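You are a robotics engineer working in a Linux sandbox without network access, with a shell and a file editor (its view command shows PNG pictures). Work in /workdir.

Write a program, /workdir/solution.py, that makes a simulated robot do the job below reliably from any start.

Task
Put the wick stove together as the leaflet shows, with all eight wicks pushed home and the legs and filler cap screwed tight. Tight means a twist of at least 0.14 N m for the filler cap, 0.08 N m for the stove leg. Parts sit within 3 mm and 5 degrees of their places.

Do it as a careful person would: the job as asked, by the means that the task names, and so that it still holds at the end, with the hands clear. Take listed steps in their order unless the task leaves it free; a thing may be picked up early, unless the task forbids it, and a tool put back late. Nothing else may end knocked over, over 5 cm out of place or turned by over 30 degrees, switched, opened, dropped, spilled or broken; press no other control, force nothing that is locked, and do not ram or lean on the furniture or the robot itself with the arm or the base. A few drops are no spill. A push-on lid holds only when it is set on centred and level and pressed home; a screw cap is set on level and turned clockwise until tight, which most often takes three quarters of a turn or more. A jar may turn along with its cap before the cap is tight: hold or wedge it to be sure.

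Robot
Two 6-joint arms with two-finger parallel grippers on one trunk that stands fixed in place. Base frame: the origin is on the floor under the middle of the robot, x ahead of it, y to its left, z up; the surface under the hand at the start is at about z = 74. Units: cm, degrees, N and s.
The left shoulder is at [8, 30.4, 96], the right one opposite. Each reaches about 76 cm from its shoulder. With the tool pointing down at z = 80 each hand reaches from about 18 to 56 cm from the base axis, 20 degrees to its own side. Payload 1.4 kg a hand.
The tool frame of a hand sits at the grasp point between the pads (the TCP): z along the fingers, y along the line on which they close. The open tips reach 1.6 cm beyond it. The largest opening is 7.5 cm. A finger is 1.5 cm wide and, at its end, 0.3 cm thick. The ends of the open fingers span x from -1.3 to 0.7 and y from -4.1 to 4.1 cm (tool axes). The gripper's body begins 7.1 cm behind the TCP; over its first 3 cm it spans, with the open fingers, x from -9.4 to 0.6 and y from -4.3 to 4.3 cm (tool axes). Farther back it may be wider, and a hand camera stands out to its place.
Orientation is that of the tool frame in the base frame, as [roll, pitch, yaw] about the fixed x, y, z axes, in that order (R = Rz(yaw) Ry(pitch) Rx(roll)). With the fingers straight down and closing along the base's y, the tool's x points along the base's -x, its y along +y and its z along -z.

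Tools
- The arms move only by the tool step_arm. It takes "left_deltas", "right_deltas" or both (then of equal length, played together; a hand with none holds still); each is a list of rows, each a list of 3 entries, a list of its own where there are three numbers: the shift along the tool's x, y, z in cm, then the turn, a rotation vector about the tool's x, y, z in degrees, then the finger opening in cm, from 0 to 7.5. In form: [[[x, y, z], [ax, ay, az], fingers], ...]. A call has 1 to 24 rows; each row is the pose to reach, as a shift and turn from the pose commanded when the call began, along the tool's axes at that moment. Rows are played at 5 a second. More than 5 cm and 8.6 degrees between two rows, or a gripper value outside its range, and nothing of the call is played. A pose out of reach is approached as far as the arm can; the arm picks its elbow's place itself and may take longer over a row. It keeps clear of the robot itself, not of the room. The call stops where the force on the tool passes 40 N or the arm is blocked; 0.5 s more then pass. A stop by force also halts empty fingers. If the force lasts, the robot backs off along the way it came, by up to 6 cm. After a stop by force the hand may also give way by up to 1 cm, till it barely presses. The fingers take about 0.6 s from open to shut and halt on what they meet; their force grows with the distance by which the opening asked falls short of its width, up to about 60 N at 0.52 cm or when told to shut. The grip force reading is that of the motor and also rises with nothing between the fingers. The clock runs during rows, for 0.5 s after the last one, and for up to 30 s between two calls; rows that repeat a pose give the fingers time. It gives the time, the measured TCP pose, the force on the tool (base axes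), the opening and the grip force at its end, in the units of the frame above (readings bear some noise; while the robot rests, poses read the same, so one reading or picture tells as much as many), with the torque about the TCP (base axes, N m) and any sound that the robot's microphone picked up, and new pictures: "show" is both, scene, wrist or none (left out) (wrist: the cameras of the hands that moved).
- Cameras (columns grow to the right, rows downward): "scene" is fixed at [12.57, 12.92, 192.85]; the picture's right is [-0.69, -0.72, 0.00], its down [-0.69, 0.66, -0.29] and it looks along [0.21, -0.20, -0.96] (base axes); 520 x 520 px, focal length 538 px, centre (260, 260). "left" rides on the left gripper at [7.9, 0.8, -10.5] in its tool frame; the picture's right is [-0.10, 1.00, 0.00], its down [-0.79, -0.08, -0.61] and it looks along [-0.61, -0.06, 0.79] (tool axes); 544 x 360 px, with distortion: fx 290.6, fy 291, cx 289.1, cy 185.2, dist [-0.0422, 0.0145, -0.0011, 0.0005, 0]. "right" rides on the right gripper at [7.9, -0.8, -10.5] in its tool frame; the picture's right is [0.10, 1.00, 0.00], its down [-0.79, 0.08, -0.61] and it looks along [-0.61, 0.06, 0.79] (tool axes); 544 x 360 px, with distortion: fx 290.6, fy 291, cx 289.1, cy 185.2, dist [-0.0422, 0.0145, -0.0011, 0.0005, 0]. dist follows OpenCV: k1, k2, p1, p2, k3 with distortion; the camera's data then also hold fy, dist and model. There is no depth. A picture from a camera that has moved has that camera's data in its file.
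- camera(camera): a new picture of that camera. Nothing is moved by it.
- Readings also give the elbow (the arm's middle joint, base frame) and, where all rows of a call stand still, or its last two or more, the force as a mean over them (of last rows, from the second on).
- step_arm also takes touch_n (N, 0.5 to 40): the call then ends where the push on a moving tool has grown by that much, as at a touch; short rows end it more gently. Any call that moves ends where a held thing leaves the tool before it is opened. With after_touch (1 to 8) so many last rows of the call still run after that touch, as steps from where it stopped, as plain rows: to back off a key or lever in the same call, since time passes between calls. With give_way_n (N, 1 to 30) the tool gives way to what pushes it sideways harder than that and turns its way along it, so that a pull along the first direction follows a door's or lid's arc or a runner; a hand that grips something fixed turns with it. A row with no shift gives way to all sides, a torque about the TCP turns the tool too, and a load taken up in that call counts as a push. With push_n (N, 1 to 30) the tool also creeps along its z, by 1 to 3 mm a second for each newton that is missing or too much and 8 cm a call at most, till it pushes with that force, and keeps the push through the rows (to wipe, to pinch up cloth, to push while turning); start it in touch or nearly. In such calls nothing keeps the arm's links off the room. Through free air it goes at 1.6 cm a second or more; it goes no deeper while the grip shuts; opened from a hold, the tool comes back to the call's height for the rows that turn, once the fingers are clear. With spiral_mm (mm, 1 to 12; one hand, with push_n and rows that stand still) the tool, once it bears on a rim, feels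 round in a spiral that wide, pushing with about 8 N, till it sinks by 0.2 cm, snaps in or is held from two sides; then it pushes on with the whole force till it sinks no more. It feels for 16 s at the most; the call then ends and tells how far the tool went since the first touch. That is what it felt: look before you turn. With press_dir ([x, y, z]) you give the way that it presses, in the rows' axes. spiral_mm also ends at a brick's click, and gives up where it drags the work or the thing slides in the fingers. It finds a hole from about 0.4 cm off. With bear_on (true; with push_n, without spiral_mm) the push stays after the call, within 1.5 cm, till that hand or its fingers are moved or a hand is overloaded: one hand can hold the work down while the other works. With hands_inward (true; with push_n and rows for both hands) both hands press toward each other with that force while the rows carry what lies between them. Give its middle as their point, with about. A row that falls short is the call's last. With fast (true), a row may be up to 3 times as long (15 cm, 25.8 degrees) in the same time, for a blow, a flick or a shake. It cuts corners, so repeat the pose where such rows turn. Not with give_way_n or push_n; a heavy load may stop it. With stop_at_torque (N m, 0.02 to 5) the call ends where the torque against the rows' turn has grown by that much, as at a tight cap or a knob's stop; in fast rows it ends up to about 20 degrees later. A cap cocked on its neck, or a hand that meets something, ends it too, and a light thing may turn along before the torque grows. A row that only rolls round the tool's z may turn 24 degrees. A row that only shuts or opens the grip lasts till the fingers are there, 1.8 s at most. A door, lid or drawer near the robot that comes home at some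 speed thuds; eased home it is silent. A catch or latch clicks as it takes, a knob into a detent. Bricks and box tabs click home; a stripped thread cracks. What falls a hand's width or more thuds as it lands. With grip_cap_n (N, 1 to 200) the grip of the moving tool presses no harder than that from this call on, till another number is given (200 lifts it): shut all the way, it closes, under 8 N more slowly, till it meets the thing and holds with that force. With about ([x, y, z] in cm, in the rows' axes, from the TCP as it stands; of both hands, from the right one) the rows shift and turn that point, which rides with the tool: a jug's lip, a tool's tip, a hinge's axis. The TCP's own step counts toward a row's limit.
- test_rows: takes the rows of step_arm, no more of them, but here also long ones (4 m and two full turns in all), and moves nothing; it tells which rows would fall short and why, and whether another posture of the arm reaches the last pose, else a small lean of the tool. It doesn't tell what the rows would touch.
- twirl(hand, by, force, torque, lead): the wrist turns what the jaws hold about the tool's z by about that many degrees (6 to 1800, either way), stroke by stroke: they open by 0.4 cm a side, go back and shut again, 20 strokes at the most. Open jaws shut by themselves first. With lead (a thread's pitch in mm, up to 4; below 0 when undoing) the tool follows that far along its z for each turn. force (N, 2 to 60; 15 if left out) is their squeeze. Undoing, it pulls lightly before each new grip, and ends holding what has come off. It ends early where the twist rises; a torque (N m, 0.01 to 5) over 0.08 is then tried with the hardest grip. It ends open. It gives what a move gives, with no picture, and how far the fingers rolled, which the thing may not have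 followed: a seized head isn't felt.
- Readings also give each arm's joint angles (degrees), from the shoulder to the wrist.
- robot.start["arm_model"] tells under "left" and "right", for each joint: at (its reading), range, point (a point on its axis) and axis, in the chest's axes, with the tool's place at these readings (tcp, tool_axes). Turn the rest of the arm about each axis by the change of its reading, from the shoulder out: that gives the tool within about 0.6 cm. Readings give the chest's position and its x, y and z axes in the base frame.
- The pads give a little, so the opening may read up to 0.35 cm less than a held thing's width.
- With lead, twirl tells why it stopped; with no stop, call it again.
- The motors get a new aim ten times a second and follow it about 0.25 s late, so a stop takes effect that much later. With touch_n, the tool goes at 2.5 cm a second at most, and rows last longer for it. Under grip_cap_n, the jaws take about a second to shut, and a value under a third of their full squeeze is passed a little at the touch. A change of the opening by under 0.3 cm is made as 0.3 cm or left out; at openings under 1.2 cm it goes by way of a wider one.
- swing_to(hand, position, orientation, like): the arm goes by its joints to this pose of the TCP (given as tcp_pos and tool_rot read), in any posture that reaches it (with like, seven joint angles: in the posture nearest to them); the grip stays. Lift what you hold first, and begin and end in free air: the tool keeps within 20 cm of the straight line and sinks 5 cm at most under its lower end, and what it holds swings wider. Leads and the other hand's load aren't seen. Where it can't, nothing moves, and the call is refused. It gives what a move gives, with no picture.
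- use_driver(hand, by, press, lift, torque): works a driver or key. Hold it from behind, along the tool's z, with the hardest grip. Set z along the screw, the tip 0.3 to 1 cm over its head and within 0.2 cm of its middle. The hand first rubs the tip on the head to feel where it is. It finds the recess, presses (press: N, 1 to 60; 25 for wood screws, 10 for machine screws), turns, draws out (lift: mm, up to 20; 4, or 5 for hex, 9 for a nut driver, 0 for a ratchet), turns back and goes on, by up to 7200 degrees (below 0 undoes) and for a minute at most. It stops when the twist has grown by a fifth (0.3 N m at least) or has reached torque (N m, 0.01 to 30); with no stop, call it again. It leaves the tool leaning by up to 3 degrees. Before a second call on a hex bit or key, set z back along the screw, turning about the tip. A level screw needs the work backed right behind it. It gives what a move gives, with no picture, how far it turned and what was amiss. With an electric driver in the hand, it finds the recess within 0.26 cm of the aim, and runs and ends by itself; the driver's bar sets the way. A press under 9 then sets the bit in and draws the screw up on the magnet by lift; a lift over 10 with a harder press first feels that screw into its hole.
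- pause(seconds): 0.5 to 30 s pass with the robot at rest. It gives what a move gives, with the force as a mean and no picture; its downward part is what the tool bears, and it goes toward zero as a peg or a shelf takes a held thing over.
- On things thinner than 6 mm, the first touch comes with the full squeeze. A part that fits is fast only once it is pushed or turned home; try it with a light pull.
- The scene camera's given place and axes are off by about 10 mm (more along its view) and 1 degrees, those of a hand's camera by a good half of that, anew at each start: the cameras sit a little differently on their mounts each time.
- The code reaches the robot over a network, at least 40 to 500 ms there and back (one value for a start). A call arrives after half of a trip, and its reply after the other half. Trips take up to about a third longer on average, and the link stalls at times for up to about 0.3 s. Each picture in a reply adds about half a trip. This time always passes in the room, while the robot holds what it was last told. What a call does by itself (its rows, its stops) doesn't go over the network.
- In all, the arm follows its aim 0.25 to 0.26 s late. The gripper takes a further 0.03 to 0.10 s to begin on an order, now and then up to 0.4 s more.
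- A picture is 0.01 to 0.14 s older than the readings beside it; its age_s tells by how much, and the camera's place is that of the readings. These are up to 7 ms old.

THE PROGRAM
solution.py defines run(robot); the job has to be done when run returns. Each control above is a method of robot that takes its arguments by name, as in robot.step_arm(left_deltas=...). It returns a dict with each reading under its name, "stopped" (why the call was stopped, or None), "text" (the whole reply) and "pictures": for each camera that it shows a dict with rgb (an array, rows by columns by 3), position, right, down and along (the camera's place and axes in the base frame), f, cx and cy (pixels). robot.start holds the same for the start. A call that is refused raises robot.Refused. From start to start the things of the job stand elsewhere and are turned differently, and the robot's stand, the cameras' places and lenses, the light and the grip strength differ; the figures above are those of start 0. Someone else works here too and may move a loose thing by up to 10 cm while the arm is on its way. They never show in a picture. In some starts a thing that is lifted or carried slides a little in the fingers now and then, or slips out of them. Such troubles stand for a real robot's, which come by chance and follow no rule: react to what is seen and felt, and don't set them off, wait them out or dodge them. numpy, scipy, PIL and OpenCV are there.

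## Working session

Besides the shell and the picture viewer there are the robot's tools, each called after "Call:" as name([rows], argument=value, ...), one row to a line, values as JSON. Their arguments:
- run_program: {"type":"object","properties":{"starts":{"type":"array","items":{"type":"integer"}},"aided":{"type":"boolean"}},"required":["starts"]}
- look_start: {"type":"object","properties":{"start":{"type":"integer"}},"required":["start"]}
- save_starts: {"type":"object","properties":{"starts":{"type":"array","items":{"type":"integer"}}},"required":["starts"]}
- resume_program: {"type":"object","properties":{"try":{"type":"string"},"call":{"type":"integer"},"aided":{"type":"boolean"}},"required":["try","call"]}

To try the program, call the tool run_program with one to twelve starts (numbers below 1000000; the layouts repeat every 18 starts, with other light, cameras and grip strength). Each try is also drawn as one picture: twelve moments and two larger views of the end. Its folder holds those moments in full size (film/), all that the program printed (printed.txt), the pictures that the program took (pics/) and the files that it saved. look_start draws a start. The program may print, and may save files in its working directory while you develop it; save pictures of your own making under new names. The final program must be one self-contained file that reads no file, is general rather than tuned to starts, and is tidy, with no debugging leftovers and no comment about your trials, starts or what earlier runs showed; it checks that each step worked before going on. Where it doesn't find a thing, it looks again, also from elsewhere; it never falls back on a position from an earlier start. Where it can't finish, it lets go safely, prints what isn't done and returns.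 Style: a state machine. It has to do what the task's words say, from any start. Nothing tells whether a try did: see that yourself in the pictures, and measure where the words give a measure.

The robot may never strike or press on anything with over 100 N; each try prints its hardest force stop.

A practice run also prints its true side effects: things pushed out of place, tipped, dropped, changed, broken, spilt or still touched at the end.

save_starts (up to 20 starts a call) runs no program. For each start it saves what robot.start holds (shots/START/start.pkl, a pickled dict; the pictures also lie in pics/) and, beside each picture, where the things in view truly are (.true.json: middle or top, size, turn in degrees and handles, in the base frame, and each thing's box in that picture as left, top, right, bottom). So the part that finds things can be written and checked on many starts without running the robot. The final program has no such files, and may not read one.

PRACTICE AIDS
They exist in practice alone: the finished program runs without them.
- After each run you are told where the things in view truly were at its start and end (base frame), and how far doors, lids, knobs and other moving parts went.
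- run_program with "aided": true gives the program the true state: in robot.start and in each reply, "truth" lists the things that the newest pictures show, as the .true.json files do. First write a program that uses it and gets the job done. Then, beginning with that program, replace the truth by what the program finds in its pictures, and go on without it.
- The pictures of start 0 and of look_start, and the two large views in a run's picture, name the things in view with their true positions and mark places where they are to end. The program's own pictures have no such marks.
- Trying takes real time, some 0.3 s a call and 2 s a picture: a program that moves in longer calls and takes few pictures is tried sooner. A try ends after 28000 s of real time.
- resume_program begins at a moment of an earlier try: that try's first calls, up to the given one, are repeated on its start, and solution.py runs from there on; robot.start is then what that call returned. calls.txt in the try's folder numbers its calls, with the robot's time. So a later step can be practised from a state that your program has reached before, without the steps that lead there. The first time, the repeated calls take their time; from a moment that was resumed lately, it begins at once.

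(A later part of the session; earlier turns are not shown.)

```bash
cd /workdir && cat src/25_parts.py src/35_room.py
```

```text
# ---------------------------------------------------------------------------------------------
# The gripper and the parts. A part's frame lies in the middle of its foot, z up.
# ---------------------------------------------------------------------------------------------

# Cross-sections of a finger: front (x, z), back (x, z), and its inner and outer face's y.
FINGER_SECTIONS = [((0.53, 1.63), (-0.77, 1.46), 0.0, 0.28), ((0.54, -1.05), (-3.1, -1.14), 0.09, 0.75),
                   ((0.54, -4.92), (-5.77, -4.13), 0.33, 2.36), ((0.54, -6.0), (-8.2, -5.9), 0.42, 2.43)]
FINGER_SHAPES = {
    side: Shape(0.2).loft([[(xf, side * inner, zf), (xf, side * outer, zf),
                            (xb, side * (inner + 0.1), zb), (xb, side * inner, zb)]
                           for (xf, zf), (xb, zb), inner, outer in FINGER_SECTIONS], FINGER)
    for side in (-1, 1)}
WIDEST = 7.5
PALM = Shape().box((-9.4, -7, -14), (0.9, 7, -5.6), FINGER)


def gripper_bodies(tool, opening):
    fingers = [Body(shape, tool @ pose((0, side * opening / 2, 0))) for side, shape in FINGER_SHAPES.items()]
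    return fingers + [Body(PALM, tool)]


TUBES = [polar(3.36, 22.5 + 45 * k, 10.0) for k in range(8)]
STUDS = [polar(8.6, 120 * k, 6.8) for k in range(3)]
NECK = np.array([-7.92, 0.0, 6.67])
TANK_TOP = 5.62
WICK_FOOT, RING_FOOT = 2.0, 18.42
SLOTS = [pose(polar(8.41, 60 + 120 * k), rot_z(60 + 120 * k)) for k in range(3)]


def plain_tank_shape():
    shape = Shape(0.35).turned([(10.07, 0.54), (9.92, 5.26), (9.35, TANK_TOP), (0, TANK_TOP)], GREEN)
    return shape.turned([(5.28, TANK_TOP), (5.28, 6.25), (5.05, 6.4), (3.95, 6.4), (3.95, 7.5),
                         (2.3, 7.5), (2.3, 8.41), (0, 8.41)], STEEL)


def tank_shape():
    shape = plain_tank_shape()
    for x, y, z in TUBES:
        shape.turned([(0.57, 7.5), (0.57, z), (0.37, z)], BRASS, (x, y))
        shape.turned([(0.37, z), (0, z)], HOLE, (x, y))
    shape.turned([(1.05, TANK_TOP), (1.05, NECK[2]), (0.78, NECK[2])], BRASS, NECK)
    shape.turned([(0.78, NECK[2]), (0, NECK[2])], HOLE, NECK)
    for x, y, z in STUDS:
        shape.turned([(0.32, TANK_TOP), (0.32, z), (0, z)], STEEL, (x, y))
    return shape


def barrel(radius, height, material):
    return Shape(0.4).turned([(radius, 0), (radius, height)], material)


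def sleeve_shape(foot, wall, mouth, height):
    return Shape().turned([(foot, 0.1), (wall, 0.45), (wall, height - 0.35), (mouth, height)], SHEET, inner=INSIDE)


def leg_shape():
    shape = Shape(0.25).turned([(0.7, 0), (0.7, 10.5), (0.8, 10.5), (0.8, 13)], STEEL)
    return shape.turned([(0.8, 13), (0.22, 13)], LIP).turned([(0.22, 13), (0.22, 14), (0, 14)], BORE)


def plain_ring_shape():
    return Shape(0.4).turned([(6.03, 0), (10.4, 0), (10.4, 0.33), (6.33, 0.33), (6.33, 1.6),
                              (6.03, 1.6), (6.03, 0)], IRON)


def ring_shape():
    shape = plain_ring_shape()
    for stud, slot in zip(STUDS, SLOTS):
        shape.turned([(0.35, 0.34), (0, 0.34)], BORE, stud)
        shape.box((-1.85, -0.76, 0.33), (1.82, 0.76, 1.19), IRON, slot)
        shape.face(apply(slot, [(1.56 * x, 0.49 * y, 1.2) for x, y in ((-1, -1), (1, -1), (1, 1), (-1, 1))]), HOLE)
    return shape


def rack_shape():
    shape = Shape(0.4).box((-1.05, -14, 0), (1.05, 14, 3.5), WOOD)
    for hole in RACK_HOLES:
        shape.turned([(0.395, 3.51), (0, 3.51)], HOLE, hole[:2, 3])
    return shape


def rest_shape(material):
    half = [(1.5, 1.48), (2.2, 2.45), (2.2, 3.03)]
    profile = half + [(-x, z) for x, z in half[::-1]] + [(-1.5, 0), (1.5, 0)]
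    return Shape(0.25).loft([[(x, y, z) for x, z in profile] for y in (-0.43, 0.43)], material)


class Solid:
    """Upright tubes (x, y, inner radius, outer radius, foot, top) and boxes (low, high)."""

    def __init__(self, tubes=(), boxes=()):
        self.tubes = np.array(tubes, float).reshape(-1, 6)
        self.boxes = np.array(boxes, float).reshape(-1, 2, 3)
        corners = [(np.hypot(x, y) + outer, 0, z) for x, y, _, outer, *ends in self.tubes for z in ends]
        self.extent = norm(np.array(corners + list(np.abs(self.boxes).max(1)))).max()

    def distance(self, P):
        beyond = []
        for x, y, inner, outer, foot, top in self.tubes:
            r = np.hypot(P[:, 0] - x, P[:, 1] - y)
            wall = np.maximum(r - outer, inner - r) if inner else r - outer
            beyond.append(np.stack([wall, np.maximum(foot - P[:, 2], P[:, 2] - top)], 1))
        beyond += [np.maximum(low - P, P - high) for low, high in self.boxes]
        return np.min([norm(np.maximum(d, 0)) + np.minimum(d.max(1), 0) for d in beyond], 0)

    def hides(self, eye, P):
        """Whether one of the boxes stands between an eye and each of the points."""
        shares = (self.boxes[:, :, None] - eye) / (P - eye + 1e-9)
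        near, far = shares.min(1).max(-1), shares.max(1).min(-1)
        return ((0 < near) & (near < np.minimum(far, 0.98))).any(0)

    def surface(self):
        """Points all over the outside."""
        points = []
        for x, y, _, outer, foot, top in self.tubes:
            angles = np.linspace(0, 360, 4 * int(min(outer + 1, 8)), endpoint=False)
            points += [polar(outer, a, z) + (x, y, 0) for a in angles
                       for z in np.linspace(foot, top, 2 + int((top - foot) / 2.5))]
        for low, high in self.boxes:
            points += list(itertools.product(*zip(low, high)))
        return np.array(points)


class Grip:
    """A way to hold a part: the tool's pose in the part's frame, and how wide the part is there."""

    def __init__(self, point, depth, yaw, pitch, width, room=1.6, cost=0.0, posture=np.eye(4), skew=0.0, roll=0.0):
        """With the part in a posture, the fingers' middle passes through the point, and ends a depth below it.

        With a skew or roll they come in that far turned, and the part turns into line as they close.
        """
        point, R = apply(posture, point), tool_rotation(yaw, pitch)
        lowest = max(-(R @ corner)[2] for corner in ((0.53, 0, 1.63), (-0.77, 0, 1.46)))
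        spot = min((lowest - depth) / cosd(pitch), 1.1)
        place = point - R @ (-0.1 - 0.25 * (1.1 - spot), 0, spot)
        place[2] = point[2] - depth + lowest
        askew = about(point, rot_z(yaw + skew) @ rot_x(roll) @ rot_z(-yaw))
        self.T, self.hold = inverse(posture) @ askew @ pose(place, R), inverse(pose(place, R)) @ posture
        self.rough = False
        self.width, self.slack = width, 2 * abs(sind(skew)) + abs(sind(roll))
        self.opening = min(WIDEST, width + self.slack + room)
        self.cost = cost + abs(pitch - 10) / 10 + (skew / 12) ** 2 + (roll / 10) ** 2


class Kind:
    """What is known of a sort of part beforehand."""

    def __init__(self, name, shape, solid, grips=(), turns=15, rough_grips=(), reversible=False, guises=()):
        """The part is alike after each of the turns and, if reversible, upside down.

        Rough grips only serve to get it out of a corner. In other light it may look like one of its guises.
        """
        self.name, self.shape, self.solid, self.grips, self.rough_grips = name, shape, solid, grips, rough_grips
        self.turns, self.reversible = [pose(R=rot_z(a)) for a in range(0, 360, turns)], reversible
        self.round, self.guises = turns <= 15, [shape, *guises]
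        for grip in rough_grips:
            grip.rough = True
        self.hull = solid.surface()
        self.height = self.hull[:, 2].max()
        self.radius = norm(self.hull[:, :2]).max()
        self.halo = np.array([polar(self.radius + 1.2, a, z) for a in range(0, 360, 45) for z in (0, self.height / 3)])
        self.lying = self.resting(90)

    def resting(self, angle):
        """The posture of the part when it is tipped by an angle, with its middle over the place."""
        T = pose(R=rot_x(angle)) @ pose(-self.height / 2 * UP)
        return raised(T, -apply(T, self.hull)[:, 2].min())

    def alike(self, T):
        """All poses that cannot be told from the given one."""
        ends = (0, 180) if self.reversible and tilt(T) > 45 else (0,)
        return [T @ about(self.height / 2 * UP, rot_y(a)) @ turn for a in ends for turn in self.turns]


class Thing(Body):
    """Something on the table."""

    def __init__(self, kind, T):
        super().__init__(kind.shape, T)
        self.kind, self.fitted, self.lost = kind, False, False

    @property
    def middle(self):
        return apply(self.T, self.kind.height / 2 * UP)


def rod(radius, height, inner=0.0):
    return Solid(tubes=[(0, 0, inner, radius, 0, height)])


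def grips_across(z, depth, width, room=1.6):
    return [Grip((0, 0, z), depth, 0, pitch, width, room) for pitch in PITCHES]


def grips_on_wall(radius, z, depth, width, room, places=(90,)):
    return [Grip(polar(radius, place, z), depth, place + way, pitch, width, room)
            for place in places for way in (-90, 90) for pitch in PITCHES]


def grips_lying(z, depth, width, room=1.6, walls=(0,)):
    """Grips near the top of a part that lies on its side, with which it can be set upright."""
    return [Grip((x, 0, z), depth, yaw, pitch, width, room, 3.0, ON_SIDE) for x in walls
            for yaw, pitches in ((90, (55, 45, 35, 15)), (-90, (-40, -30, -20, -10))) for pitch in pitches]


def rough_grips_lying(heights, depth, width, askew=25):
    return [Grip((0, 0, z), depth, yaw, pitch, width, 1.2, 0.0, ON_SIDE, skew)
            for z in heights for yaw in (-90, 90) for pitch in ROUGH_PITCHES for skew in sorted({-askew, 0, askew})]


def rough_rest_grips():
    faces = [Grip((x, 0, 2.7 - abs(roll) / 75), 0.4, 0, pitch, 0.85, 1.1, abs(x), skew=skew, roll=roll)
             for x in (-1.4, 0, 1.4) for roll in range(-30, 31, 15)
             for skew in range(-50, 51, 10) for pitch in ROUGH_PITCHES]
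    ends = [Grip((0, 0, 2.72), 0.4, 90, pitch, 4.4, 1.1, 2.0, skew=skew)
            for skew in (-12, 0, 12) for pitch in ROUGH_PITCHES]
    flat = [Grip((0, 0, z), 0.25, yaw, pitch, width, 1.0, 0.0, ON_SIDE, skew)
            for z, yaw, width in ((1.5, 0, 3.03), (1.5, 180, 3.03), (2.72, 90, 4.4), (2.72, -90, 4.4),
                                  (0.8, 90, 3.0), (0.8, -90, 3.0))
            for skew in (-20, -10, 0, 10, 20) for pitch in ROUGH_PITCHES]
    return faces + ends + flat


def wooden(name, low, high, fittings=()):
    return Kind(name, Shape(0.5).box(low, high, WOOD), Solid(boxes=[(low, high), *fittings]), turns=360)


def leaflet_kind(half=21.0, length=33.0, lean=22.0):
    back, top = length * sind(lean), length * cosd(lean)
    shape = Shape(1.0).face([(0, -half, 0), (0, half, 0), (back, half, top), (back, -half, top)], PAPER)
    steps = [((back * k / 6, -half, 0), (2 * back, half, top * (k + 1) / 6)) for k in range(6)]
    return Kind("leaflet", shape, Solid(boxes=steps), turns=360)


PITCHES, ROUGH_PITCHES = range(-20, 61, 10), range(-30, 60, 5)
ON_SIDE = pose(R=rot_x(90))
LEAFLET = leaflet_kind()
WICK_BOARD = wooden("board of the wicks", (-16.5, -14.5, 0), (16.5, 14.5, 1), [((-5.3, -13.8, 1), (-3.6, -3.2, 2.4))])
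RING_BOARD = wooden("board of the ring", (-16.5, -13, 0), (16.5, 13, 1),
                    [((-4.6, y - 0.6, 1), (14.6, y + 0.6, 2.2)) for y in (-4.7, 4.7)])
RACK_HOLES = [pose((0, 3.5 * (3.5 - k), 0)) for k in range(8)]
RACK = Kind("rack", rack_shape(), Solid(boxes=[((-1.05, -14, 0), (1.05, 14, 3.5))]), turns=360)
UNSEEN = Kind("things not yet seen", None, Solid(boxes=[((-28, -70, 0), (22, 70, 15)), ((15, -30, 0), (35, 30, 31))]))
TANK = Kind("tank", tank_shape(), Solid(
    [(0, 0, 0, 10, 0, TANK_TOP), (0, 0, 0, 5.3, 5, 6.4), (0, 0, 0, 3.95, 6, 10), (*NECK[:2], 0, 1.05, 5, 6.7)]
    + [(x, y, 0, 0.32, 5, z) for x, y, z in STUDS]), turns=360)
TANK_NECK = Kind("neck", None, rod(1.05, 1.0), grips_across(0.6, 0.4, 2.1))
CAP = Kind("filler cap", Shape(0.2).turned([(1.45, 0), (1.47, 1.38), (1.1, 1.59), (0, 1.6)], BRASS), rod(1.5, 1.6),
           grips_across(0.85, 0.5, 3.0), rough_grips=grips_across(1.3, 0.2, 3.0, 2.2))
WICK = Kind("wick", Shape().turned([(0, 0), (0.28, 0), (0.4, 0.3), (0.4, 10.2), (0.3, 10.4), (0, 10.4)], COTTON),
            rod(0.4, 10.4), grips_across(9.45, 0.4, 0.8, 1.4) + grips_lying(9.6, 0.25, 0.8, 1.4),
            rough_grips=rough_grips_lying((2, 5.2), 0.25, 0.8), reversible=True)
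NARROW = Kind("narrow sleeve", sleeve_shape(2.6, 2.56, 2.45, 6.95), rod(2.65, 7.0),
              grips_across(6.0, 1.0, 5.2) + grips_lying(5.5, 0.7, 5.2),
              rough_grips=rough_grips_lying((2, 3.5), 0.7, 5.2, 0), reversible=True)
SPREADER = Kind("flame spreader", Shape(0.2).turned(
    [(2.3, 0), (2.3, 0.62), (2.9, 0.62), (2.9, 0.82), (0.65, 0.82), (0.65, 2.6), (0, 2.6)], BRASS),
    Solid([(0, 0, 0, 2.9, 0, 0.85), (0, 0, 0, 0.65, 0, 2.6)]), grips_across(1.85, 0.7, 1.3))
WIDE = Kind("wide sleeve", sleeve_shape(4.37, 4.29, 4.2, 9.72), rod(4.35, 9.8, 4.15),
            grips_on_wall(4.25, 8.8, 0.9, 0.2, 1.3) + grips_lying(8.8, 0.7, 0.2, 1.5, (-4.25, 4.25)), reversible=True)
CASING = Kind("casing", Shape(0.4).turned([(5.54, 0.4), (5.54, 12.5)], RED, inner=INSIDE), rod(5.6, 12.5, 5.4),
              grips_on_wall(5.5, 11.5, 0.8, 0.2, 1.3) + grips_lying(11.5, 0.7, 0.2, 1.5, (-5.5, 5.5)), reversible=True)
LEG = Kind("leg", leg_shape(), Solid([(0, 0, 0, 0.8, 0, 13), (0, 0, 0, 0.22, 13, 14)]),
           grips_across(12.0, 1.0, 1.55, 1.2) + grips_lying(11.8, 0.5, 1.55, 1.2),
           rough_grips=rough_grips_lying((3, 7, 11.8), 0.5, 1.45))
RING = Kind("top ring", ring_shape(), Solid([(0, 0, 6.03, 10.4, 0, 0.35), (0, 0, 6.03, 6.33, 0, 1.6)] + [
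    (*apply(slot, (x, 0, 0))[:2], 0, 0.9, 0, 1.2) for slot in SLOTS for x in (-1, 1)]),
            grips_on_wall(8.2, 0.25, 0.6, 4.37, 1.4, (-25, 0, 25)), turns=120)
REST = Kind("pan rest", rest_shape(IRON), Solid(boxes=[((-1.5, -0.43, 0), (1.5, 0.43, 2)),
                                                   ((-2.2, -0.43, 1.9), (2.2, 0.43, 3.03))]),
            grips_across(2.2, 0.8, 0.85)
            + [Grip((0, 0, 2.72), 0.6, 90, pitch, 4.4, cost=4.0) for pitch in PITCHES]
            + grips_lying(2.72, 0.25, 4.4), 180, rough_rest_grips(), guises=[rest_shape(CAST)])

COUNTS = {CASING: 1, WIDE: 1, NARROW: 1, SPREADER: 1, WICK: 8, LEG: 3, RING: 1, CAP: 1, REST: 3}
RACK_ON_BOARD = pose((-14.0, 0.25, 1.0))
LEG_STANDS = [pose((-12.5, y, 1.0)) for y in (9.7, 3.9, -1.9)]


SKETCHES = {
    TANK: [Sketch(plain_tank_shape(), (-6.5, 3.5, TANK_TOP), GREEN, 0.04)],
    LEAFLET: [Sketch(LEAFLET.shape, (2, 0, 5), None, 0.02, range(-12, 13, 2))],
    WICK_BOARD: [Sketch(WICK_BOARD.shape, (0, 0, 1), None, 0.04, (-2, 0, 2))],
    RING_BOARD: [Sketch(RING_BOARD.shape, (0, 0, 1), None, 0.04, (-2, 0, 2))],
    CASING: [Sketch(barrel(5.5, 12.5, RED), (0, 0, 7), RED, 0.1)],
    WIDE: [Sketch(barrel(4.3, 9.8, SHEET), (0, 0, 6), SHEET, 0.15)],
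    NARROW: [Sketch(barrel(2.6, 7.0, SHEET), (0, 0, 4.5), SHEET, 0.15)],
    SPREADER: [Sketch(SPREADER.shape, (0, 0, 1), BRASS, 0.12)],
    LEG: [Sketch(LEG.shape, (0, 0, 7), None, 0.2)],
    RING: [Sketch(plain_ring_shape(), (-8.3, 0, 0.3), IRON, 0.13, posture=pose(1.2 * UP))],
    CAP: [Sketch(CAP.shape, (0, 0, 1), BRASS, 0.13)],
    REST: [Sketch(REST.guises[1], (0, 0, 3.03), LIT, 0.21, range(0, 180, 15)),
           Sketch(REST.guises[1], (0, 0.43, 1.5), LIT, 0.23, range(0, 360, 20), REST.lying)]}
FALLEN = {
    CASING: [Sketch(barrel(5.5, 12.5, RED), (0, 0, 6.2), RED, 0.1, range(0, 180, 10), CASING.lying)],
    WIDE: [Sketch(barrel(4.3, 9.8, SHEET), (0, 2, 4.9), SHEET, 0.15, range(0, 180, 10), WIDE.lying)],
    NARROW: [Sketch(barrel(2.6, 7.0, SHEET), (0, 1, 3.5), SHEET, 0.15, range(0, 180, 10), NARROW.lying)],
    WICK: [Sketch(WICK.shape, (0, 0, 5.2), COTTON, 0.2, range(0, 180, 6), WICK.lying)],
    LEG: [Sketch(LEG.shape, (0, 0, 7), None, 0.2, range(0, 180, 6), LEG.lying)]}
# ---------------------------------------------------------------------------------------------
# Keeping clear of things
# ---------------------------------------------------------------------------------------------

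BERTH = 1.5
JOINT_WEIGHTS = np.array([1, 1, 1, 0.6, 0.4, 0.3])  # roughly how many cm a degree moves the hand


def beads(a, b, radius, count, last_radius=None):
    """A row of balls (x, y, z, radius)."""
    return np.linspace([*a, radius], [*b, radius if last_radius is None else last_radius], count)


def finger_balls():
    """Balls that fill the finger on the side of +y, with its pad at y = 0."""
    balls = []
    for z, back, thick in [(1.45, -0.75, 0.3), (1.0, -1.2, 0.38), (0.4, -1.75, 0.5), (-0.3, -2.35, 0.62),
                           (-1.1, -3.1, 0.75), (-2.1, -4.0, 1.15), (-3.3, -5.1, 1.65), (-4.9, -7.6, 2.3)]:
        r = thick / 2
        balls.append(beads((0.55 - r, r, z), (back + r, r, z), r, int(min(5, (0.55 - back) / thick))))
    return np.vstack(balls)


FINGER_BALLS = finger_balls()
PALM_BALLS = np.vstack(
    [beads((x, -3.8, -7.6), (x, 3.8, -7.6), 1.7, 5) for x in (-0.6, -3.1, -5.6, -8.0)]
    + [beads((-4.4, 0, -10), (-4.4, 0, -16.6), 3.5, 4, 4.0), beads((0, 0, -12), (7, 0, -11.6), 1.0, 5),
       beads((8.5, -0.7, -11.3), (8.5, 0.7, -11.3), 2.0, 2)])


def arm_balls(side, tool, opening):
    """Balls that fill the fingers, the hand and the forearm, in that order."""
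    finger = FINGER_BALLS + (0, opening / 2, 0, 0)
    balls = np.vstack([finger, finger * (1, -1, 1, 1), PALM_BALLS])
    balls[:, :3] = apply(tool, balls[:, :3])
    q = backward(side, tool)[0]
    _, elbow, knuckle, wrist = arm_points(side, q)
    motor = wrist + 6.5 * rot_z(MIRROR[side] * q[0]) @ rot_y(q[1] + q[2] + q[3] - 180)[:, 0]
    return np.vstack([balls, beads(wrist, motor, 4.0, 3), beads(knuckle, elbow, 4.8, 7)])


def joint_path(stops):
    """Joint angles in small steps, straight from each of the stops to the next."""
    return [q for a, b in zip(stops, stops[1:])
            for q in np.linspace(a, b, 2 + int(np.abs((b - a) * JOINT_WEIGHTS).max()))]


class Room:
    """All that stands on the table, as far as it is known, and the two hands."""

    def __init__(self, hands):
        self.hands, self.things = hands, []
        self.chance = np.random.default_rng(0)

    def other(self, hand):
        return next(h for h in self.hands if h is not hand)

    def standing(self, without=()):
        held = [h.load for h in self.hands]
        return [t for t in self.things if t not in held and t not in without]

    def distance(self, points, things, limit=5.0):
        """From each of the points to the nearest of the things or the table, up to a limit."""
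        least = np.minimum(points[:, 2] - TABLE, limit)
        for thing in things:
            near = np.flatnonzero(norm(points - thing.place) < thing.kind.solid.extent + limit)
            if len(near):
                distances = thing.kind.solid.distance(apply(inverse(thing.T), points[near]))
                least[near] = np.minimum(least[near], distances)
        return least

    def clearance(self, hand, tools, opening, without=(), load=None, other_arm=True, snug=False):
        """The least gap round an arm at the tool poses; load holds points carried by the tool.

        The hand and forearm need a wider berth than the fingers, unless the fit may be snug.
        """
        balls = np.stack([arm_balls(hand.side, T, opening) for T in tools])
        balls[:, 2 * len(FINGER_BALLS):, 3] += -0.4 if snug else 0.6
        if load is not None:
            carried = np.stack([np.c_[apply(T, load), np.zeros(len(load))] for T in tools])
            balls = np.concatenate([carried, balls], 1)
        points, radii = balls[..., :3].reshape(-1, 3), balls[..., 3].ravel()
        least = (self.distance(points, self.standing(without), 9.0) - radii).min()
        least = min(least, *(trunk_gap(T) for T in tools))
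        if other_arm:
            other = self.other(hand)
            least = min(least, arms_apart(balls, arm_balls(other.side, other.tool, other.opening)) - 2.0)
        return least

    def route(self, hand, goal, patience=0):
        """Tool poses that lead through free air to the goal, or None. With patience, narrow ways are tried too."""
        load = None if hand.load is None else apply(hand.hold, hand.load.kind.hull)
        opening, ends = max(hand.opening, hand.asked), [hand.tool, goal]
        tight = [self.clearance(hand, [T], opening, load=load) for T in ends]
        floor = min(TABLE + 12, *(T[2, 3] - 1 for T in ends))

        def free(stops, share=1.0):
            for q in joint_path(stops)[::2]:
                T = hand.pose_for(q)
                need = min([BERTH] + [c - 0.15 + 0.2 * gap(T, E)[0] for c, E in zip(tight, ends)])
                if T[2, 3] < floor or self.clearance(hand, [T], opening, load=load) < min(need, share * need):
                    return False
            return True

        for vias in self.detours(hand, *ends):
            stops, leeways = zip(*[hand.joints_for(T) for T in [ends[0], *vias, goal]])
            if min(leeways[1:-1], default=9) > 1 and free(stops):
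                break
        else:
            stops = self.explore(stops[0], stops[-1], lambda a, b: free([a, b], 0.6), patience)
        return stops and [hand.pose_for(q) for q in joint_path(stops)[:-1]] + [goal]

    @staticmethod
    def detours(hand, start, goal):
        """Ways over the top, from the plainest on: each a list of poses to pass through."""
        def lifted(T, height, inward):
            for extra in range(0, 20, 3):
                back = polar(-inward - extra, bearing(hand.side, T[:3, 3]), max(0, height - T[2, 3]))
                if backward(hand.side, shifted(T, back))[1] > 6:
                    break
            return shifted(T, back)

        yield []
        lowest, highest = sorted([start[2, 3], goal[2, 3]])
        for inward in (0, 8):
            for height in np.arange(lowest + 3, max(highest, 108) + 4, 4):
                yield [lifted(start, height, inward), lifted(goal, height, inward)]

    def explore(self, start, goal, free, patience):
        """Grows trees of free moves from two sets of joint angles till they meet. Gives the way, or None."""
        low = np.maximum(np.minimum(start, goal) - 35, JOINT_LOW + 5)
        high = np.minimum(np.maximum(start, goal) + 35, JOINT_HIGH - 5)
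        trees = [[[start]], [[goal]]]

        def nearest(tree, q):
            return min(tree, key=lambda branch: norm((branch[-1] - q) * JOINT_WEIGHTS))

        for turn in range(patience):
            aim = self.chance.uniform(low, high)
            branch = nearest(trees[turn % 2], aim)
            q = branch[-1] + (aim - branch[-1]) * self.chance.uniform(0.1, 0.6)
            if free(branch[-1], q):
                trees[turn % 2].append(branch + [q])
                first, last = (nearest(tree, q) for tree in trees)
                if free(first[-1], last[-1]):
                    stops, ahead = [start], first[1:] + last[::-1]
                    while ahead:
                        k = next(k for k in reversed(range(len(ahead))) if k == 0 or free(stops[-1], ahead[k]))
                        stops, ahead = stops + [ahead[k]], ahead[k + 1:]
                    return stops
        return None

    def travel(self, hand, goal, within=0.3, path=None):
        path = path or self.route(hand, goal, 1200)
        if path is None:
            raise Trouble(f"the {hand.side} hand has no free way")
        hand.glide(path, 3.0 if hand.load else 4.0, within)


def arms_apart(A, B):
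    A, B = A.reshape(-1, 4), B.reshape(-1, 4)
    A, B = A[A[:, 3] > 0.3], B[B[:, 3] > 0.3]
    return (cdist(A[:, :3], B[:, :3]) - A[:, 3:] - B[:, 3]).min()
```

```bash
cd /workdir && cat src/40_looking.py
```

```text
# ---------------------------------------------------------------------------------------------
# Finding and measuring things
# ---------------------------------------------------------------------------------------------

NEARLY_SHUT = 1.3
FIELD = (0.85, 0.58)  # half the width and height of a picture, in focal lengths
FLAT = 0.01  # the spread of what a level surface settles


def strain(hand, T, snug=False):
    """How awkward a tool pose is for an arm; infinite where it is out of reach."""
    q, leeway = hand.joints_for(T)
    if leeway < (0.3 if snug else 3):
        return np.inf
    return max(0, 15 - leeway, 36 - 8 * leeway) / 4 + max(0, q[0] - 50) / 5 + (q[5] / 60) ** 2 + ((q[4] - 90) / 35) ** 2


def view_pose(hand, point, distance, yaw, pitch, aside=24.0):
    """The tool pose from which the camera sees the point in front of the fingertips."""
    R = tool_rotation(yaw, pitch)
    return pose(point - R @ (hand.mount[:3, 3] + distance * np.array([-sind(aside), 0, cosd(aside)])), R)


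def facing(T):
    """The direction, in plan, in which a tool looks."""
    return heading(T[:3, 2] - T[:3, 0])


def levelled(T):
    return pose((T[0, 3], T[1, 3], TABLE), rot_z(heading(T[:3, 0])))


class Looker(Room):
    """The room, with the means to find out what is in it."""

    def __init__(self, link):
        super().__init__([Hand(link, "left"), Hand(link, "right")])
        self.tank, self.rack, self.leaflet, self.boards = None, None, None, []
        self.blanks = []  # kinds and places of things that were not there on a closer look

    def loose(self, kind):
        return [t for t in self.things if t.kind is kind and not t.fitted]

    def missing(self, kind):
        return COUNTS[kind] - sum(t.kind is kind for t in self.things)

    def nearest_hand(self, point):
        return min(self.hands, key=lambda hand: norm(arm_root(hand.side) - point))

    def level(self, points):
        """The height of the table or the board under each of the points."""
        inside = np.reshape(points, (-1, 3)) * (1, 1, 0) + (0, 0, TABLE + 0.5)
        on_board = np.zeros(len(inside), bool)
        for board in self.boards:
            on_board |= board.kind.solid.distance(apply(inverse(board.T), inside)) < 0
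        return np.where(on_board, BOARD, TABLE).reshape(np.shape(points)[:-1])

    def table_edge(self):
        return min([board.place[0] - 20.5 for board in self.boards], default=0)

    def ground(self, middle, before, behind, aside):
        """A grid of places on the table and the boards."""
        front = max(self.table_edge(), middle[0] - before)
        places = grid((front, middle[1] - aside), (middle[0] + behind, middle[1] + aside))
        places[..., 2] = self.level(places)
        return places

    def cover(self):
        blocks = [t for t in self.things if t.kind in (RACK, WICK_BOARD, RING_BOARD)]
        return Cover([t for t in self.things if t.shape and t not in blocks], blocks + [BEAM])

    def scenery(self, hand, without=()):
        """What may hide something from a hand's camera."""
        other = self.other(hand)
        things = [t for t in self.things if t.shape and t not in without]
        return things + gripper_bodies(other.tool, other.opening) + [BEAM]

    # Where to look from

    def park(self, hand):
        side = -MIRROR[hand.side]
        goal = pose((22, side * 52, 103), tool_rotation(side * 45, 10))
        if gap(hand.tool, goal)[0] > 3:
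            self.travel(hand, goal, 1.0)

    def hidden(self, hand, T, points, without=()):
        """The share of the points that a hand's camera would not see from the tool pose."""
        eye, ahead = apply(T, hand.mount[:3, 3]), apply(inverse(T @ hand.mount), points)
        bodies = self.scenery(hand, without) + gripper_bodies(T, hand.asked)
        behind = cast_all(bodies, eye, unit(points - eye))[0] < norm(points - eye) - 0.8
        return np.mean(behind | (np.abs(ahead[:, :2]) > ahead[:, 2:] * FIELD).any(1))

    def viewpoints(self, hand, points, without, distance, slant, cost):
        """Free tool poses from which the points are in sight, best first."""
        middle, options = points.mean(0), []
        for far, yaw, pitch in itertools.product((0, 4, 9, 15), range(-90, 91, 18), range(0, 61, 10)):
            T = view_pose(hand, middle, distance + far, bearing(hand.side, middle) + yaw, pitch)
            price = strain(hand, T) + far / 4 + ((pitch + 24 - slant) / 15) ** 2
            if price < np.inf:
                options.append((price + cost(T), len(options), T, False))
        heapq.heapify(options)
        while options and options[0][0] < np.inf:
            price, index, T, checked = heapq.heappop(options)
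            if checked:
                yield T
            elif self.clearance(hand, [T], WIDEST) > 2.0:
                heapq.heappush(options, (price + 15 * self.hidden(hand, T, points, without), index, T, True))

    def vantage(self, hand, thing, T, change):
        """A free tool pose from which a thing is in sight, as like T as may be after some change from 0 to 1."""
        points = apply(thing.T, thing.kind.hull)
        points = points[np.argsort(norm(points - T[:3, 3]))[:12]]
        for share in np.linspace(change, 1, 400):
            x = share * self.chance.uniform(-1, 1, 6) * (12, 12, 12, 25, 25, 70)
            V = pose(T[:3, 3] + x[:3], from_rotvec(x[3:]) @ T[:3, :3])
            if (strain(hand, V) < np.inf and self.hidden(hand, V, points, [thing]) < 0.3
                    and (share == 0 or self.clearance(hand, [V], hand.asked) > 1)):
                return V
        return T

    def go_to_any(self, hand, poses, tries=6):
        for T in itertools.islice(poses, tries):
            path = self.route(hand, T)
            if path is not None:
                return hand.glide(path, within=0.8)
        raise Trouble(f"the {hand.side} hand finds no place to look from")

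    def view_from(self, hand, thing, points, turn, slant, distance):
        """Brings a camera to see some points on a thing, turned so far from straight ahead."""
        yaw, hand.asked = bearing(hand.side, thing.middle) + turn, WIDEST
        self.go_to_any(hand, self.viewpoints(hand, points, [thing], distance, slant,
                                             lambda T: (wrap(facing(T) - yaw) / 15) ** 2))

    def sweep(self, hand, places, count):
        """Takes pictures, each from where most is in sight of the places seen least so far."""
        self.park(self.other(hand))
        hand.grip(NEARLY_SHUT)
        stride = max(1, min(places.shape[:2]) // 14)
        points = np.vstack([places[::stride, ::stride] + z * UP for z in (1, 9)])
        model, cover, views = hand.shot(), self.cover(), []
        model.beside_fingers()
        for target in self.chance.choice(points.reshape(-1, 3), 900):
            distance, turn, pitch = self.chance.uniform((24, -100, -15), (50, 100, 35))
            T = view_pose(hand, target, distance, bearing(hand.side, target) + turn, pitch)
            if len(views) < 200 and strain(hand, T) < 4 and self.clearance(hand, [T], NEARLY_SHUT) > 2.5:
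                views.append((T, cover.sight(model.from_pose(T @ hand.mount), points)))
        chosen, seen, shots = [], 0.0, []
        while views and len(chosen) < count:
            T, sight = max(views, key=lambda view: (view[1] * np.exp(-1.2 * seen)).sum())
            views = [view for view in views if gap(view[0] @ hand.mount, T @ hand.mount)[0] > 8]
            chosen.append(T)
            seen = seen + sight
        while chosen:
            T = chosen.pop(int(np.argmin([np.dot(gap(hand.tool, T), (1, 0.4)) for T in chosen])))
            path = self.route(hand, T)
            if path is not None:
                hand.glide(path, within=0.8)
                shots.append(hand.shot().without_cloth())
        return shots

    # What the pictures show

    def peaks(self, kind, sketch, shots, places):
        """The poses at which the shots show a sketch, best first, each with its score."""
        scores = sketch.evidence(shots, places, self.cover())
        best = scores.max(0)
        for other, place in self.blanks:
            best[(norm((places - place)[..., :2]) < 2) & (other is kind)] *= 0.7
        while best.max() > sketch.least:
            index = np.unravel_index(best.argmax(), best.shape)
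            T = shifted(sketch.postures[scores[:, index[0], index[1]].argmax()], places[index])
            if self.has_room(Thing(kind, T)):
                yield best[index], T
            best[norm((places - places[index])[..., :2]) < 2.4] = 0

    def has_room(self, thing):
        """Whether no other part is known to be where this thing would be."""
        rivals = [t for t in self.things if t.kind in COUNTS or t is self.tank]
        return thing.kind not in COUNTS or self.distance(thing.middle[None] + 0.6 * UP, rivals)[0] > 0.3 and all(
            norm(thing.middle - t.middle) > 1 + t.kind.radius for t in rivals if t.kind is thing.kind)

    def spot(self, kind, shots, places, count=1):
        """Adds up to so many things of a kind that the shots show at the places, and that bear a closer look."""
        found = []
        for sketch in itertools.takewhile(lambda _: len(found) < count, SKETCHES.get(kind, [])):
            peaks = itertools.islice(self.peaks(kind, sketch, shots, places), count + 5)
            merits, measured = {Thing(kind, T): score for score, T in peaks}, []
            while len(found) < count and max(merits.values(), default=0) > sketch.least:
                thing = max(merits, key=merits.get)
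                if not self.has_room(thing) or thing in found:
                    del merits[thing]
                elif thing in measured:
                    self.things.append(thing)
                    found.append(thing)
                else:
                    merits[thing] *= self.measure(thing, shots)
                    measured.append(thing)
        return found

    def laid_flat(self, thing):
        """The pose of a thing if it did not lean."""
        lean = wrap(tilt(thing.T), 90)
        if abs(lean) < 3:
            return thing.T
        T = about(thing.middle, from_rotvec(lean * unit(np.cross(thing.T[:3, 2], UP)))) @ thing.T
        fall = apply(T, thing.kind.hull)[:, 2].min() - self.level(thing.middle)
        return raised(T, -fall * (fall < 1.1))

    def settled(self, thing):
        """The pose of a thing after a straight fall."""
        return raised(thing.T, self.level(thing.middle) - apply(thing.T, thing.kind.hull)[:, 2].min())

    def pin_down(self, thing, shots, doubt, others, jump):
        """Fits a thing to the shots, as resting flat or, if that agrees much better, as leaning.

        doubt: how far it may be off sideways, upwards and in its turn. Tells how well the edges agree.
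        """
        (slide, rise, turn), upright, flat = doubt, tilt(thing.T) < 45, self.laid_flat(thing)
        spin = FLAT if thing.kind.round and upright else turn
        ends = (0, 180) if thing.kind is LEG and not upright else (0,)
        stances = [(about(thing.middle, rot_z(a)) @ flat, (slide, slide, rise, 0.3, 0.3, spin), 0.0) for a in ends]
        stances += [(thing.T, (slide, slide, 0.5, 10, 10, spin), 0.15)] * (thing.kind in COUNTS)
        best, pivot = 0.0, pose(thing.middle)
        for (T, spread, handicap), shape in itertools.product(stances, thing.kind.guises):
            if handicap and best > 0.6:
                break
            body = Body(shape, T)
            outcome = match(shots, [body], spread, 0.7, 3, pivot, jump, others=others)
            if outcome.good(best + handicap):
                best, thing.T = outcome.agreement - handicap, body.T
        return best

    def measure(self, thing, shots):
        """Fits a thing that was just spotted to the shots that show it best. Tells how well they agree."""
        marks, cover = apply(thing.T, thing.kind.hull)[None], self.cover()
        shots = sorted(shots, key=lambda shot: -cover.sight(shot, marks).mean())
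        shots = shots[:3 if thing.kind in COUNTS else 6]
        others = [t for t in self.things if t.shape]
        if thing.kind in (TANK, RING):
            body = Body(SKETCHES[thing.kind][0].shape, thing.T)
            match(shots, [body], [0.7, 0.7, 0.5, 2, 2, FLAT], others=others, jump=8)
            trials = [Body(thing.shape, body.T @ pose(R=rot_z(a))) for a in range(0, 360 // len(thing.kind.turns), 10)]
            marks = [fit(shots[:1], [trial], [0.3, 0.3, 0.3, 1, 1, 6], others, reaches=(6, 4, 2)) for trial in trials]
            thing.T = trials[int(np.argmax([mark.agreement for mark in marks]))].T
        return self.pin_down(thing, shots, (0.6, 0.02, 8), others, 6)

    def search(self, kind, middle, likely=()):
        """Looks for a missing thing: at the likely poses, round the middle, then all over the table."""
        hand = self.nearest_hand(middle)
        wide = self.ground(self.tank.place, 30, 32, 62)
        halves = {h: np.array_split(wide, 2, 1)[h.side == "left"] for h in self.hands}
        for hand, places, views in ((hand, self.ground(middle, 14, 14, 14), 4), (hand, halves[hand], 6),
                                    (self.other(hand), halves[self.other(hand)], 6)):
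            shots = self.sweep(hand, places, views)
            peaks = [(0.5, T) for T in likely]
            for sketch in SKETCHES.get(kind, []) + FALLEN.get(kind, []):
                peaks += itertools.islice(self.peaks(kind, sketch, shots, places), 8)
            scores = {Thing(kind, T): score for score, T in peaks}
            merits = {thing: score * self.measure(thing, shots) for thing, score in scores.items()}
            for thing in sorted(merits, key=merits.get, reverse=True)[:3]:
                if merits[thing] > 0.1 and self.bears_out(thing):
                    return
        self.blanks = []
        raise Trouble(f"no {kind.name} is to be found")

    def bears_out(self, thing):
        """Adds a thing if close looks from two of three sides show it at one place."""
        hand, places = self.nearest_hand(thing.middle), []
        self.things.append(thing)
        try:
            self.park(self.other(hand))
            for turn in (-45, 45, 0):
                self.view_from(hand, thing, apply(thing.T, thing.kind.hull), turn, 35, 17 + thing.kind.height / 2)
                if self.look_at(thing, hand):
                    if any(norm(thing.middle - place) < 1.0 for place in places):
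                        return True
                    places.append(thing.middle)
        except Trouble:
            pass
        self.things.remove(thing)
        self.blanks.append((thing.kind, thing.middle))
        return False

    def homes(self, kind):
        """The free ones of the poses at which parts of a kind are stored."""
        base, poses = {WICK: (self.rack, RACK_HOLES), LEG: (self.boards[0], LEG_STANDS)}.get(kind, (None, []))
        return [base.T @ T for T in poses if self.has_room(Thing(kind, base.T @ T))]

    def in_rack(self, thing):
        return thing.kind is WICK and self.distance(apply(thing.T, [2 * UP]), [self.rack])[0] < 0

    def look_at(self, thing, hand):
        """Sets a thing to where a hand's camera sees it. Tells whether it does."""
        shot, doubt, jump = hand.shot(), (0.6, 0.15, 4), 22
        if self.in_rack(thing):
            group = [self.rack, *filter(self.in_rack, self.things)]
            bodies = [Body(t.shape, raised(t.T, BOARD - self.rack.place[2])) for t in group]
            if match([shot], bodies, (0.6, 0.6, 0.35, FLAT, FLAT, 0.6), 0.7, 3, pose(thing.middle), jump,
                     others=self.scenery(hand, group)).good():
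                doubt, jump = (0.15, 0.05, 4), 6
                for member, body in zip(group, bodies):
                    member.T = body.T
        shot = shot if tilt(thing.T) < 45 else shot.without_cloth()
        return self.pin_down(thing, [shot], doubt, self.scenery(hand, [thing]), jump) > 0.42

    # The first survey

    def find_tank(self):
        middle = np.array([46.0, 8.0, TABLE])
        self.things = [Thing(UNSEEN, pose(middle - (7, 0, 0)))]
        for hand, aside in itertools.product(self.hands, (20, 35)):
            for shot in self.sweep(hand, self.ground(middle, 14, 16, aside), 2):
                for tank in self.spot(TANK, [shot], self.ground(middle, 22, 24, aside + 10)):
                    if match([shot], [tank], [1, 1, 1, 3, 3, 3], frame=pose(tank.middle), jump=10).good(0.65, 100):
                        tank.T, tank.fitted = levelled(about(shot.eye, turn_onto(tank.T[:3, 2], UP)) @ tank.T), True
                        self.tank, self.things = tank, [tank, Thing(UNSEEN, pose(tank.place))]
                        return
                    self.things.remove(tank)
        raise Trouble("no tank is to be found")

    def circle_tank(self, hand):
        """Pictures of the tank from several sides."""
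        self.park(self.other(hand))
        points, shots = apply(self.tank.T, TUBES + STUDS), []
        for turn, slant, distance in ((-45, 35, 24), (-30, 60, 24), (0, 35, 28), (30, 60, 24), (45, 35, 24)):
            self.view_from(hand, self.tank, points, -MIRROR[hand.side] * turn, slant, distance)
            shots.append(hand.shot().without_cloth())
        return shots

    def measure_arms(self, shots):
        """Calibrates both arms on the shots that show the tank."""
        sightings = []
        for shot in map(reposed, shots):
            body = Body(TANK.shape, self.tank.T)
            if shot.shows(shot.project(self.tank.middle), 20) and match(
                    [shot], [body], [1, 1, 1, 3, 3, 3], 0.75, 6, raised(body.T, 8), jump=60,
                    reaches=(8, 5, 3.5, 2.5, 2, 2)).good(0.68, 150):
                sightings.append((*shot.taken[:2], inverse(shot.T) @ body.T))
        if any(sum(hand is seer for seer, _, _ in sightings) < 3 for hand in self.hands):
            raise Trouble("the tank is not seen well enough to calibrate the arms")
        self.tank.T = calibrate(self.hands, sightings, self.tank.T)

    def survey(self):
        """Finds the tank, calibrates the arms, and finds all that stands on the table."""
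        self.boards, shots = [], []
        self.find_tank()
        for hand in self.hands:
            shots += self.circle_tank(hand)
            if not hand.find_mount(shots[-5:]):
                raise Trouble(f"the {hand.side} camera does not show its fingers")
            shots += self.sweep(hand, self.ground(self.tank.place - (0, 24 * MIRROR[hand.side], 0), 22, 20, 28), 6)
        self.measure_arms(shots)
        self.take_stock([reposed(shot) for shot in shots])

    def take_stock(self, shots):
        centre, unseen = self.tank.place, self.things.pop()
        for kind, x, y in ((RING_BOARD, 0, 27), (WICK_BOARD, 0, -29), (LEAFLET, 21, 0)):
            found = self.spot(kind, shots, grid(centre + (x - 12, y - 12, 0), centre + (x + 12, y + 12, 0)))
            if not found:
                self.things.append(unseen)
                raise Trouble(f"the {kind.name} is not to be found")
            found[0].T = levelled(found[0].T)
            self.boards += found * (kind is not LEAFLET)
        self.leaflet, self.rack = self.things[-1], Thing(RACK, self.boards[1].T @ RACK_ON_BOARD)
        self.things += [self.rack] + [Thing(kind, T) for kind in COUNTS for T in self.homes(kind)]
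        places = self.ground(centre, 30, 26, 56)
        for attempt in range(3):
            for kind in filter(self.missing, COUNTS):
                self.spot(kind, shots, places, self.missing(kind))
            if attempt == 2 or not any(self.missing(kind) for kind in COUNTS if kind is not REST):
                return
            self.things.append(unseen)
            for hand, half in zip(self.hands, np.array_split(places, 2, 1)[::-1]):
                shots += self.sweep(hand, half, 3)
            self.things.remove(unseen)

    # The stove as a landmark

    def anchored(self, hand, loose=1.0):
        """A picture whose camera pose is set right by the stove, and whether enough of that showed."""
        shot, stove = hand.shot(), [t for t in self.things if t.fitted and t.kind is not WICK]
        marks, turn = [t for t in stove if t.kind is RING] or [t for t in stove if t.kind in (TANK, CAP, LEG)], 0.6
        if len(Edges(shot, marks[:1], self.scenery(hand, marks[:1]))) < 60:
            marks, turn = stove, 0.2
        spread = loose * np.array([0.4, 0.4, 0.4, turn, turn, 1.3 * turn])
        outcome = match([shot], [Body(t.shape, t.T) for t in marks], spread, 0.66, 3, pose(marks[0].middle + 3 * UP),
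                        others=self.scenery(hand, marks), jump=int(10 * loose))
        if outcome.good(0.5, 25):
            shot.T = inverse(outcome.motion) @ shot.T
        return shot, outcome.good(0.5, 25)

    def move_stove(self, T):
        motion = levelled(T) @ inverse(self.tank.T)
        for thing in self.things:
            if thing.fitted:
                thing.T = motion @ thing.T

    def follow_stove(self, hand):
        """Notes how far the stove has been pushed about, as a hand's camera sees it."""
        shot, anchored = self.anchored(hand, 2.0)
        if not anchored:
            return self.find_stove(hand)
        self.move_stove(hand.tool @ hand.mount @ inverse(shot.T) @ self.tank.T)

    def find_stove(self, hand):
        """Looks for the stove when it may have been moved or turned far."""
        stove = [t for t in self.things if t.fitted]
        hand.asked, points = WIDEST, apply(self.tank.T, TUBES + STUDS)
        for distance, slant in ((30, 45), (40, 35)):
            self.go_to_any(hand, self.viewpoints(hand, points, stove, distance, slant, lambda T: 0.0))
            shot, bodies = hand.shot(), [Body(t.shape, t.T) for t in stove]
            for spread in ([2, 2, 0.2, 0.3, 0.3, 10], [8, 8, 0.2, 0.3, 0.3, 30]):
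                outcome = match([shot], bodies, spread, 0.66, 25, pose(self.tank.middle),
                                others=self.scenery(hand, stove), jump=40, reaches=(8, 5, 3.5, 2.5, 2, 2))
                if outcome.good(0.62, 100):
                    return self.move_stove(outcome.motion @ self.tank.T)
                bodies = [Body(t.shape, t.T) for t in stove]
        raise Trouble("the stove is not where it was")
```

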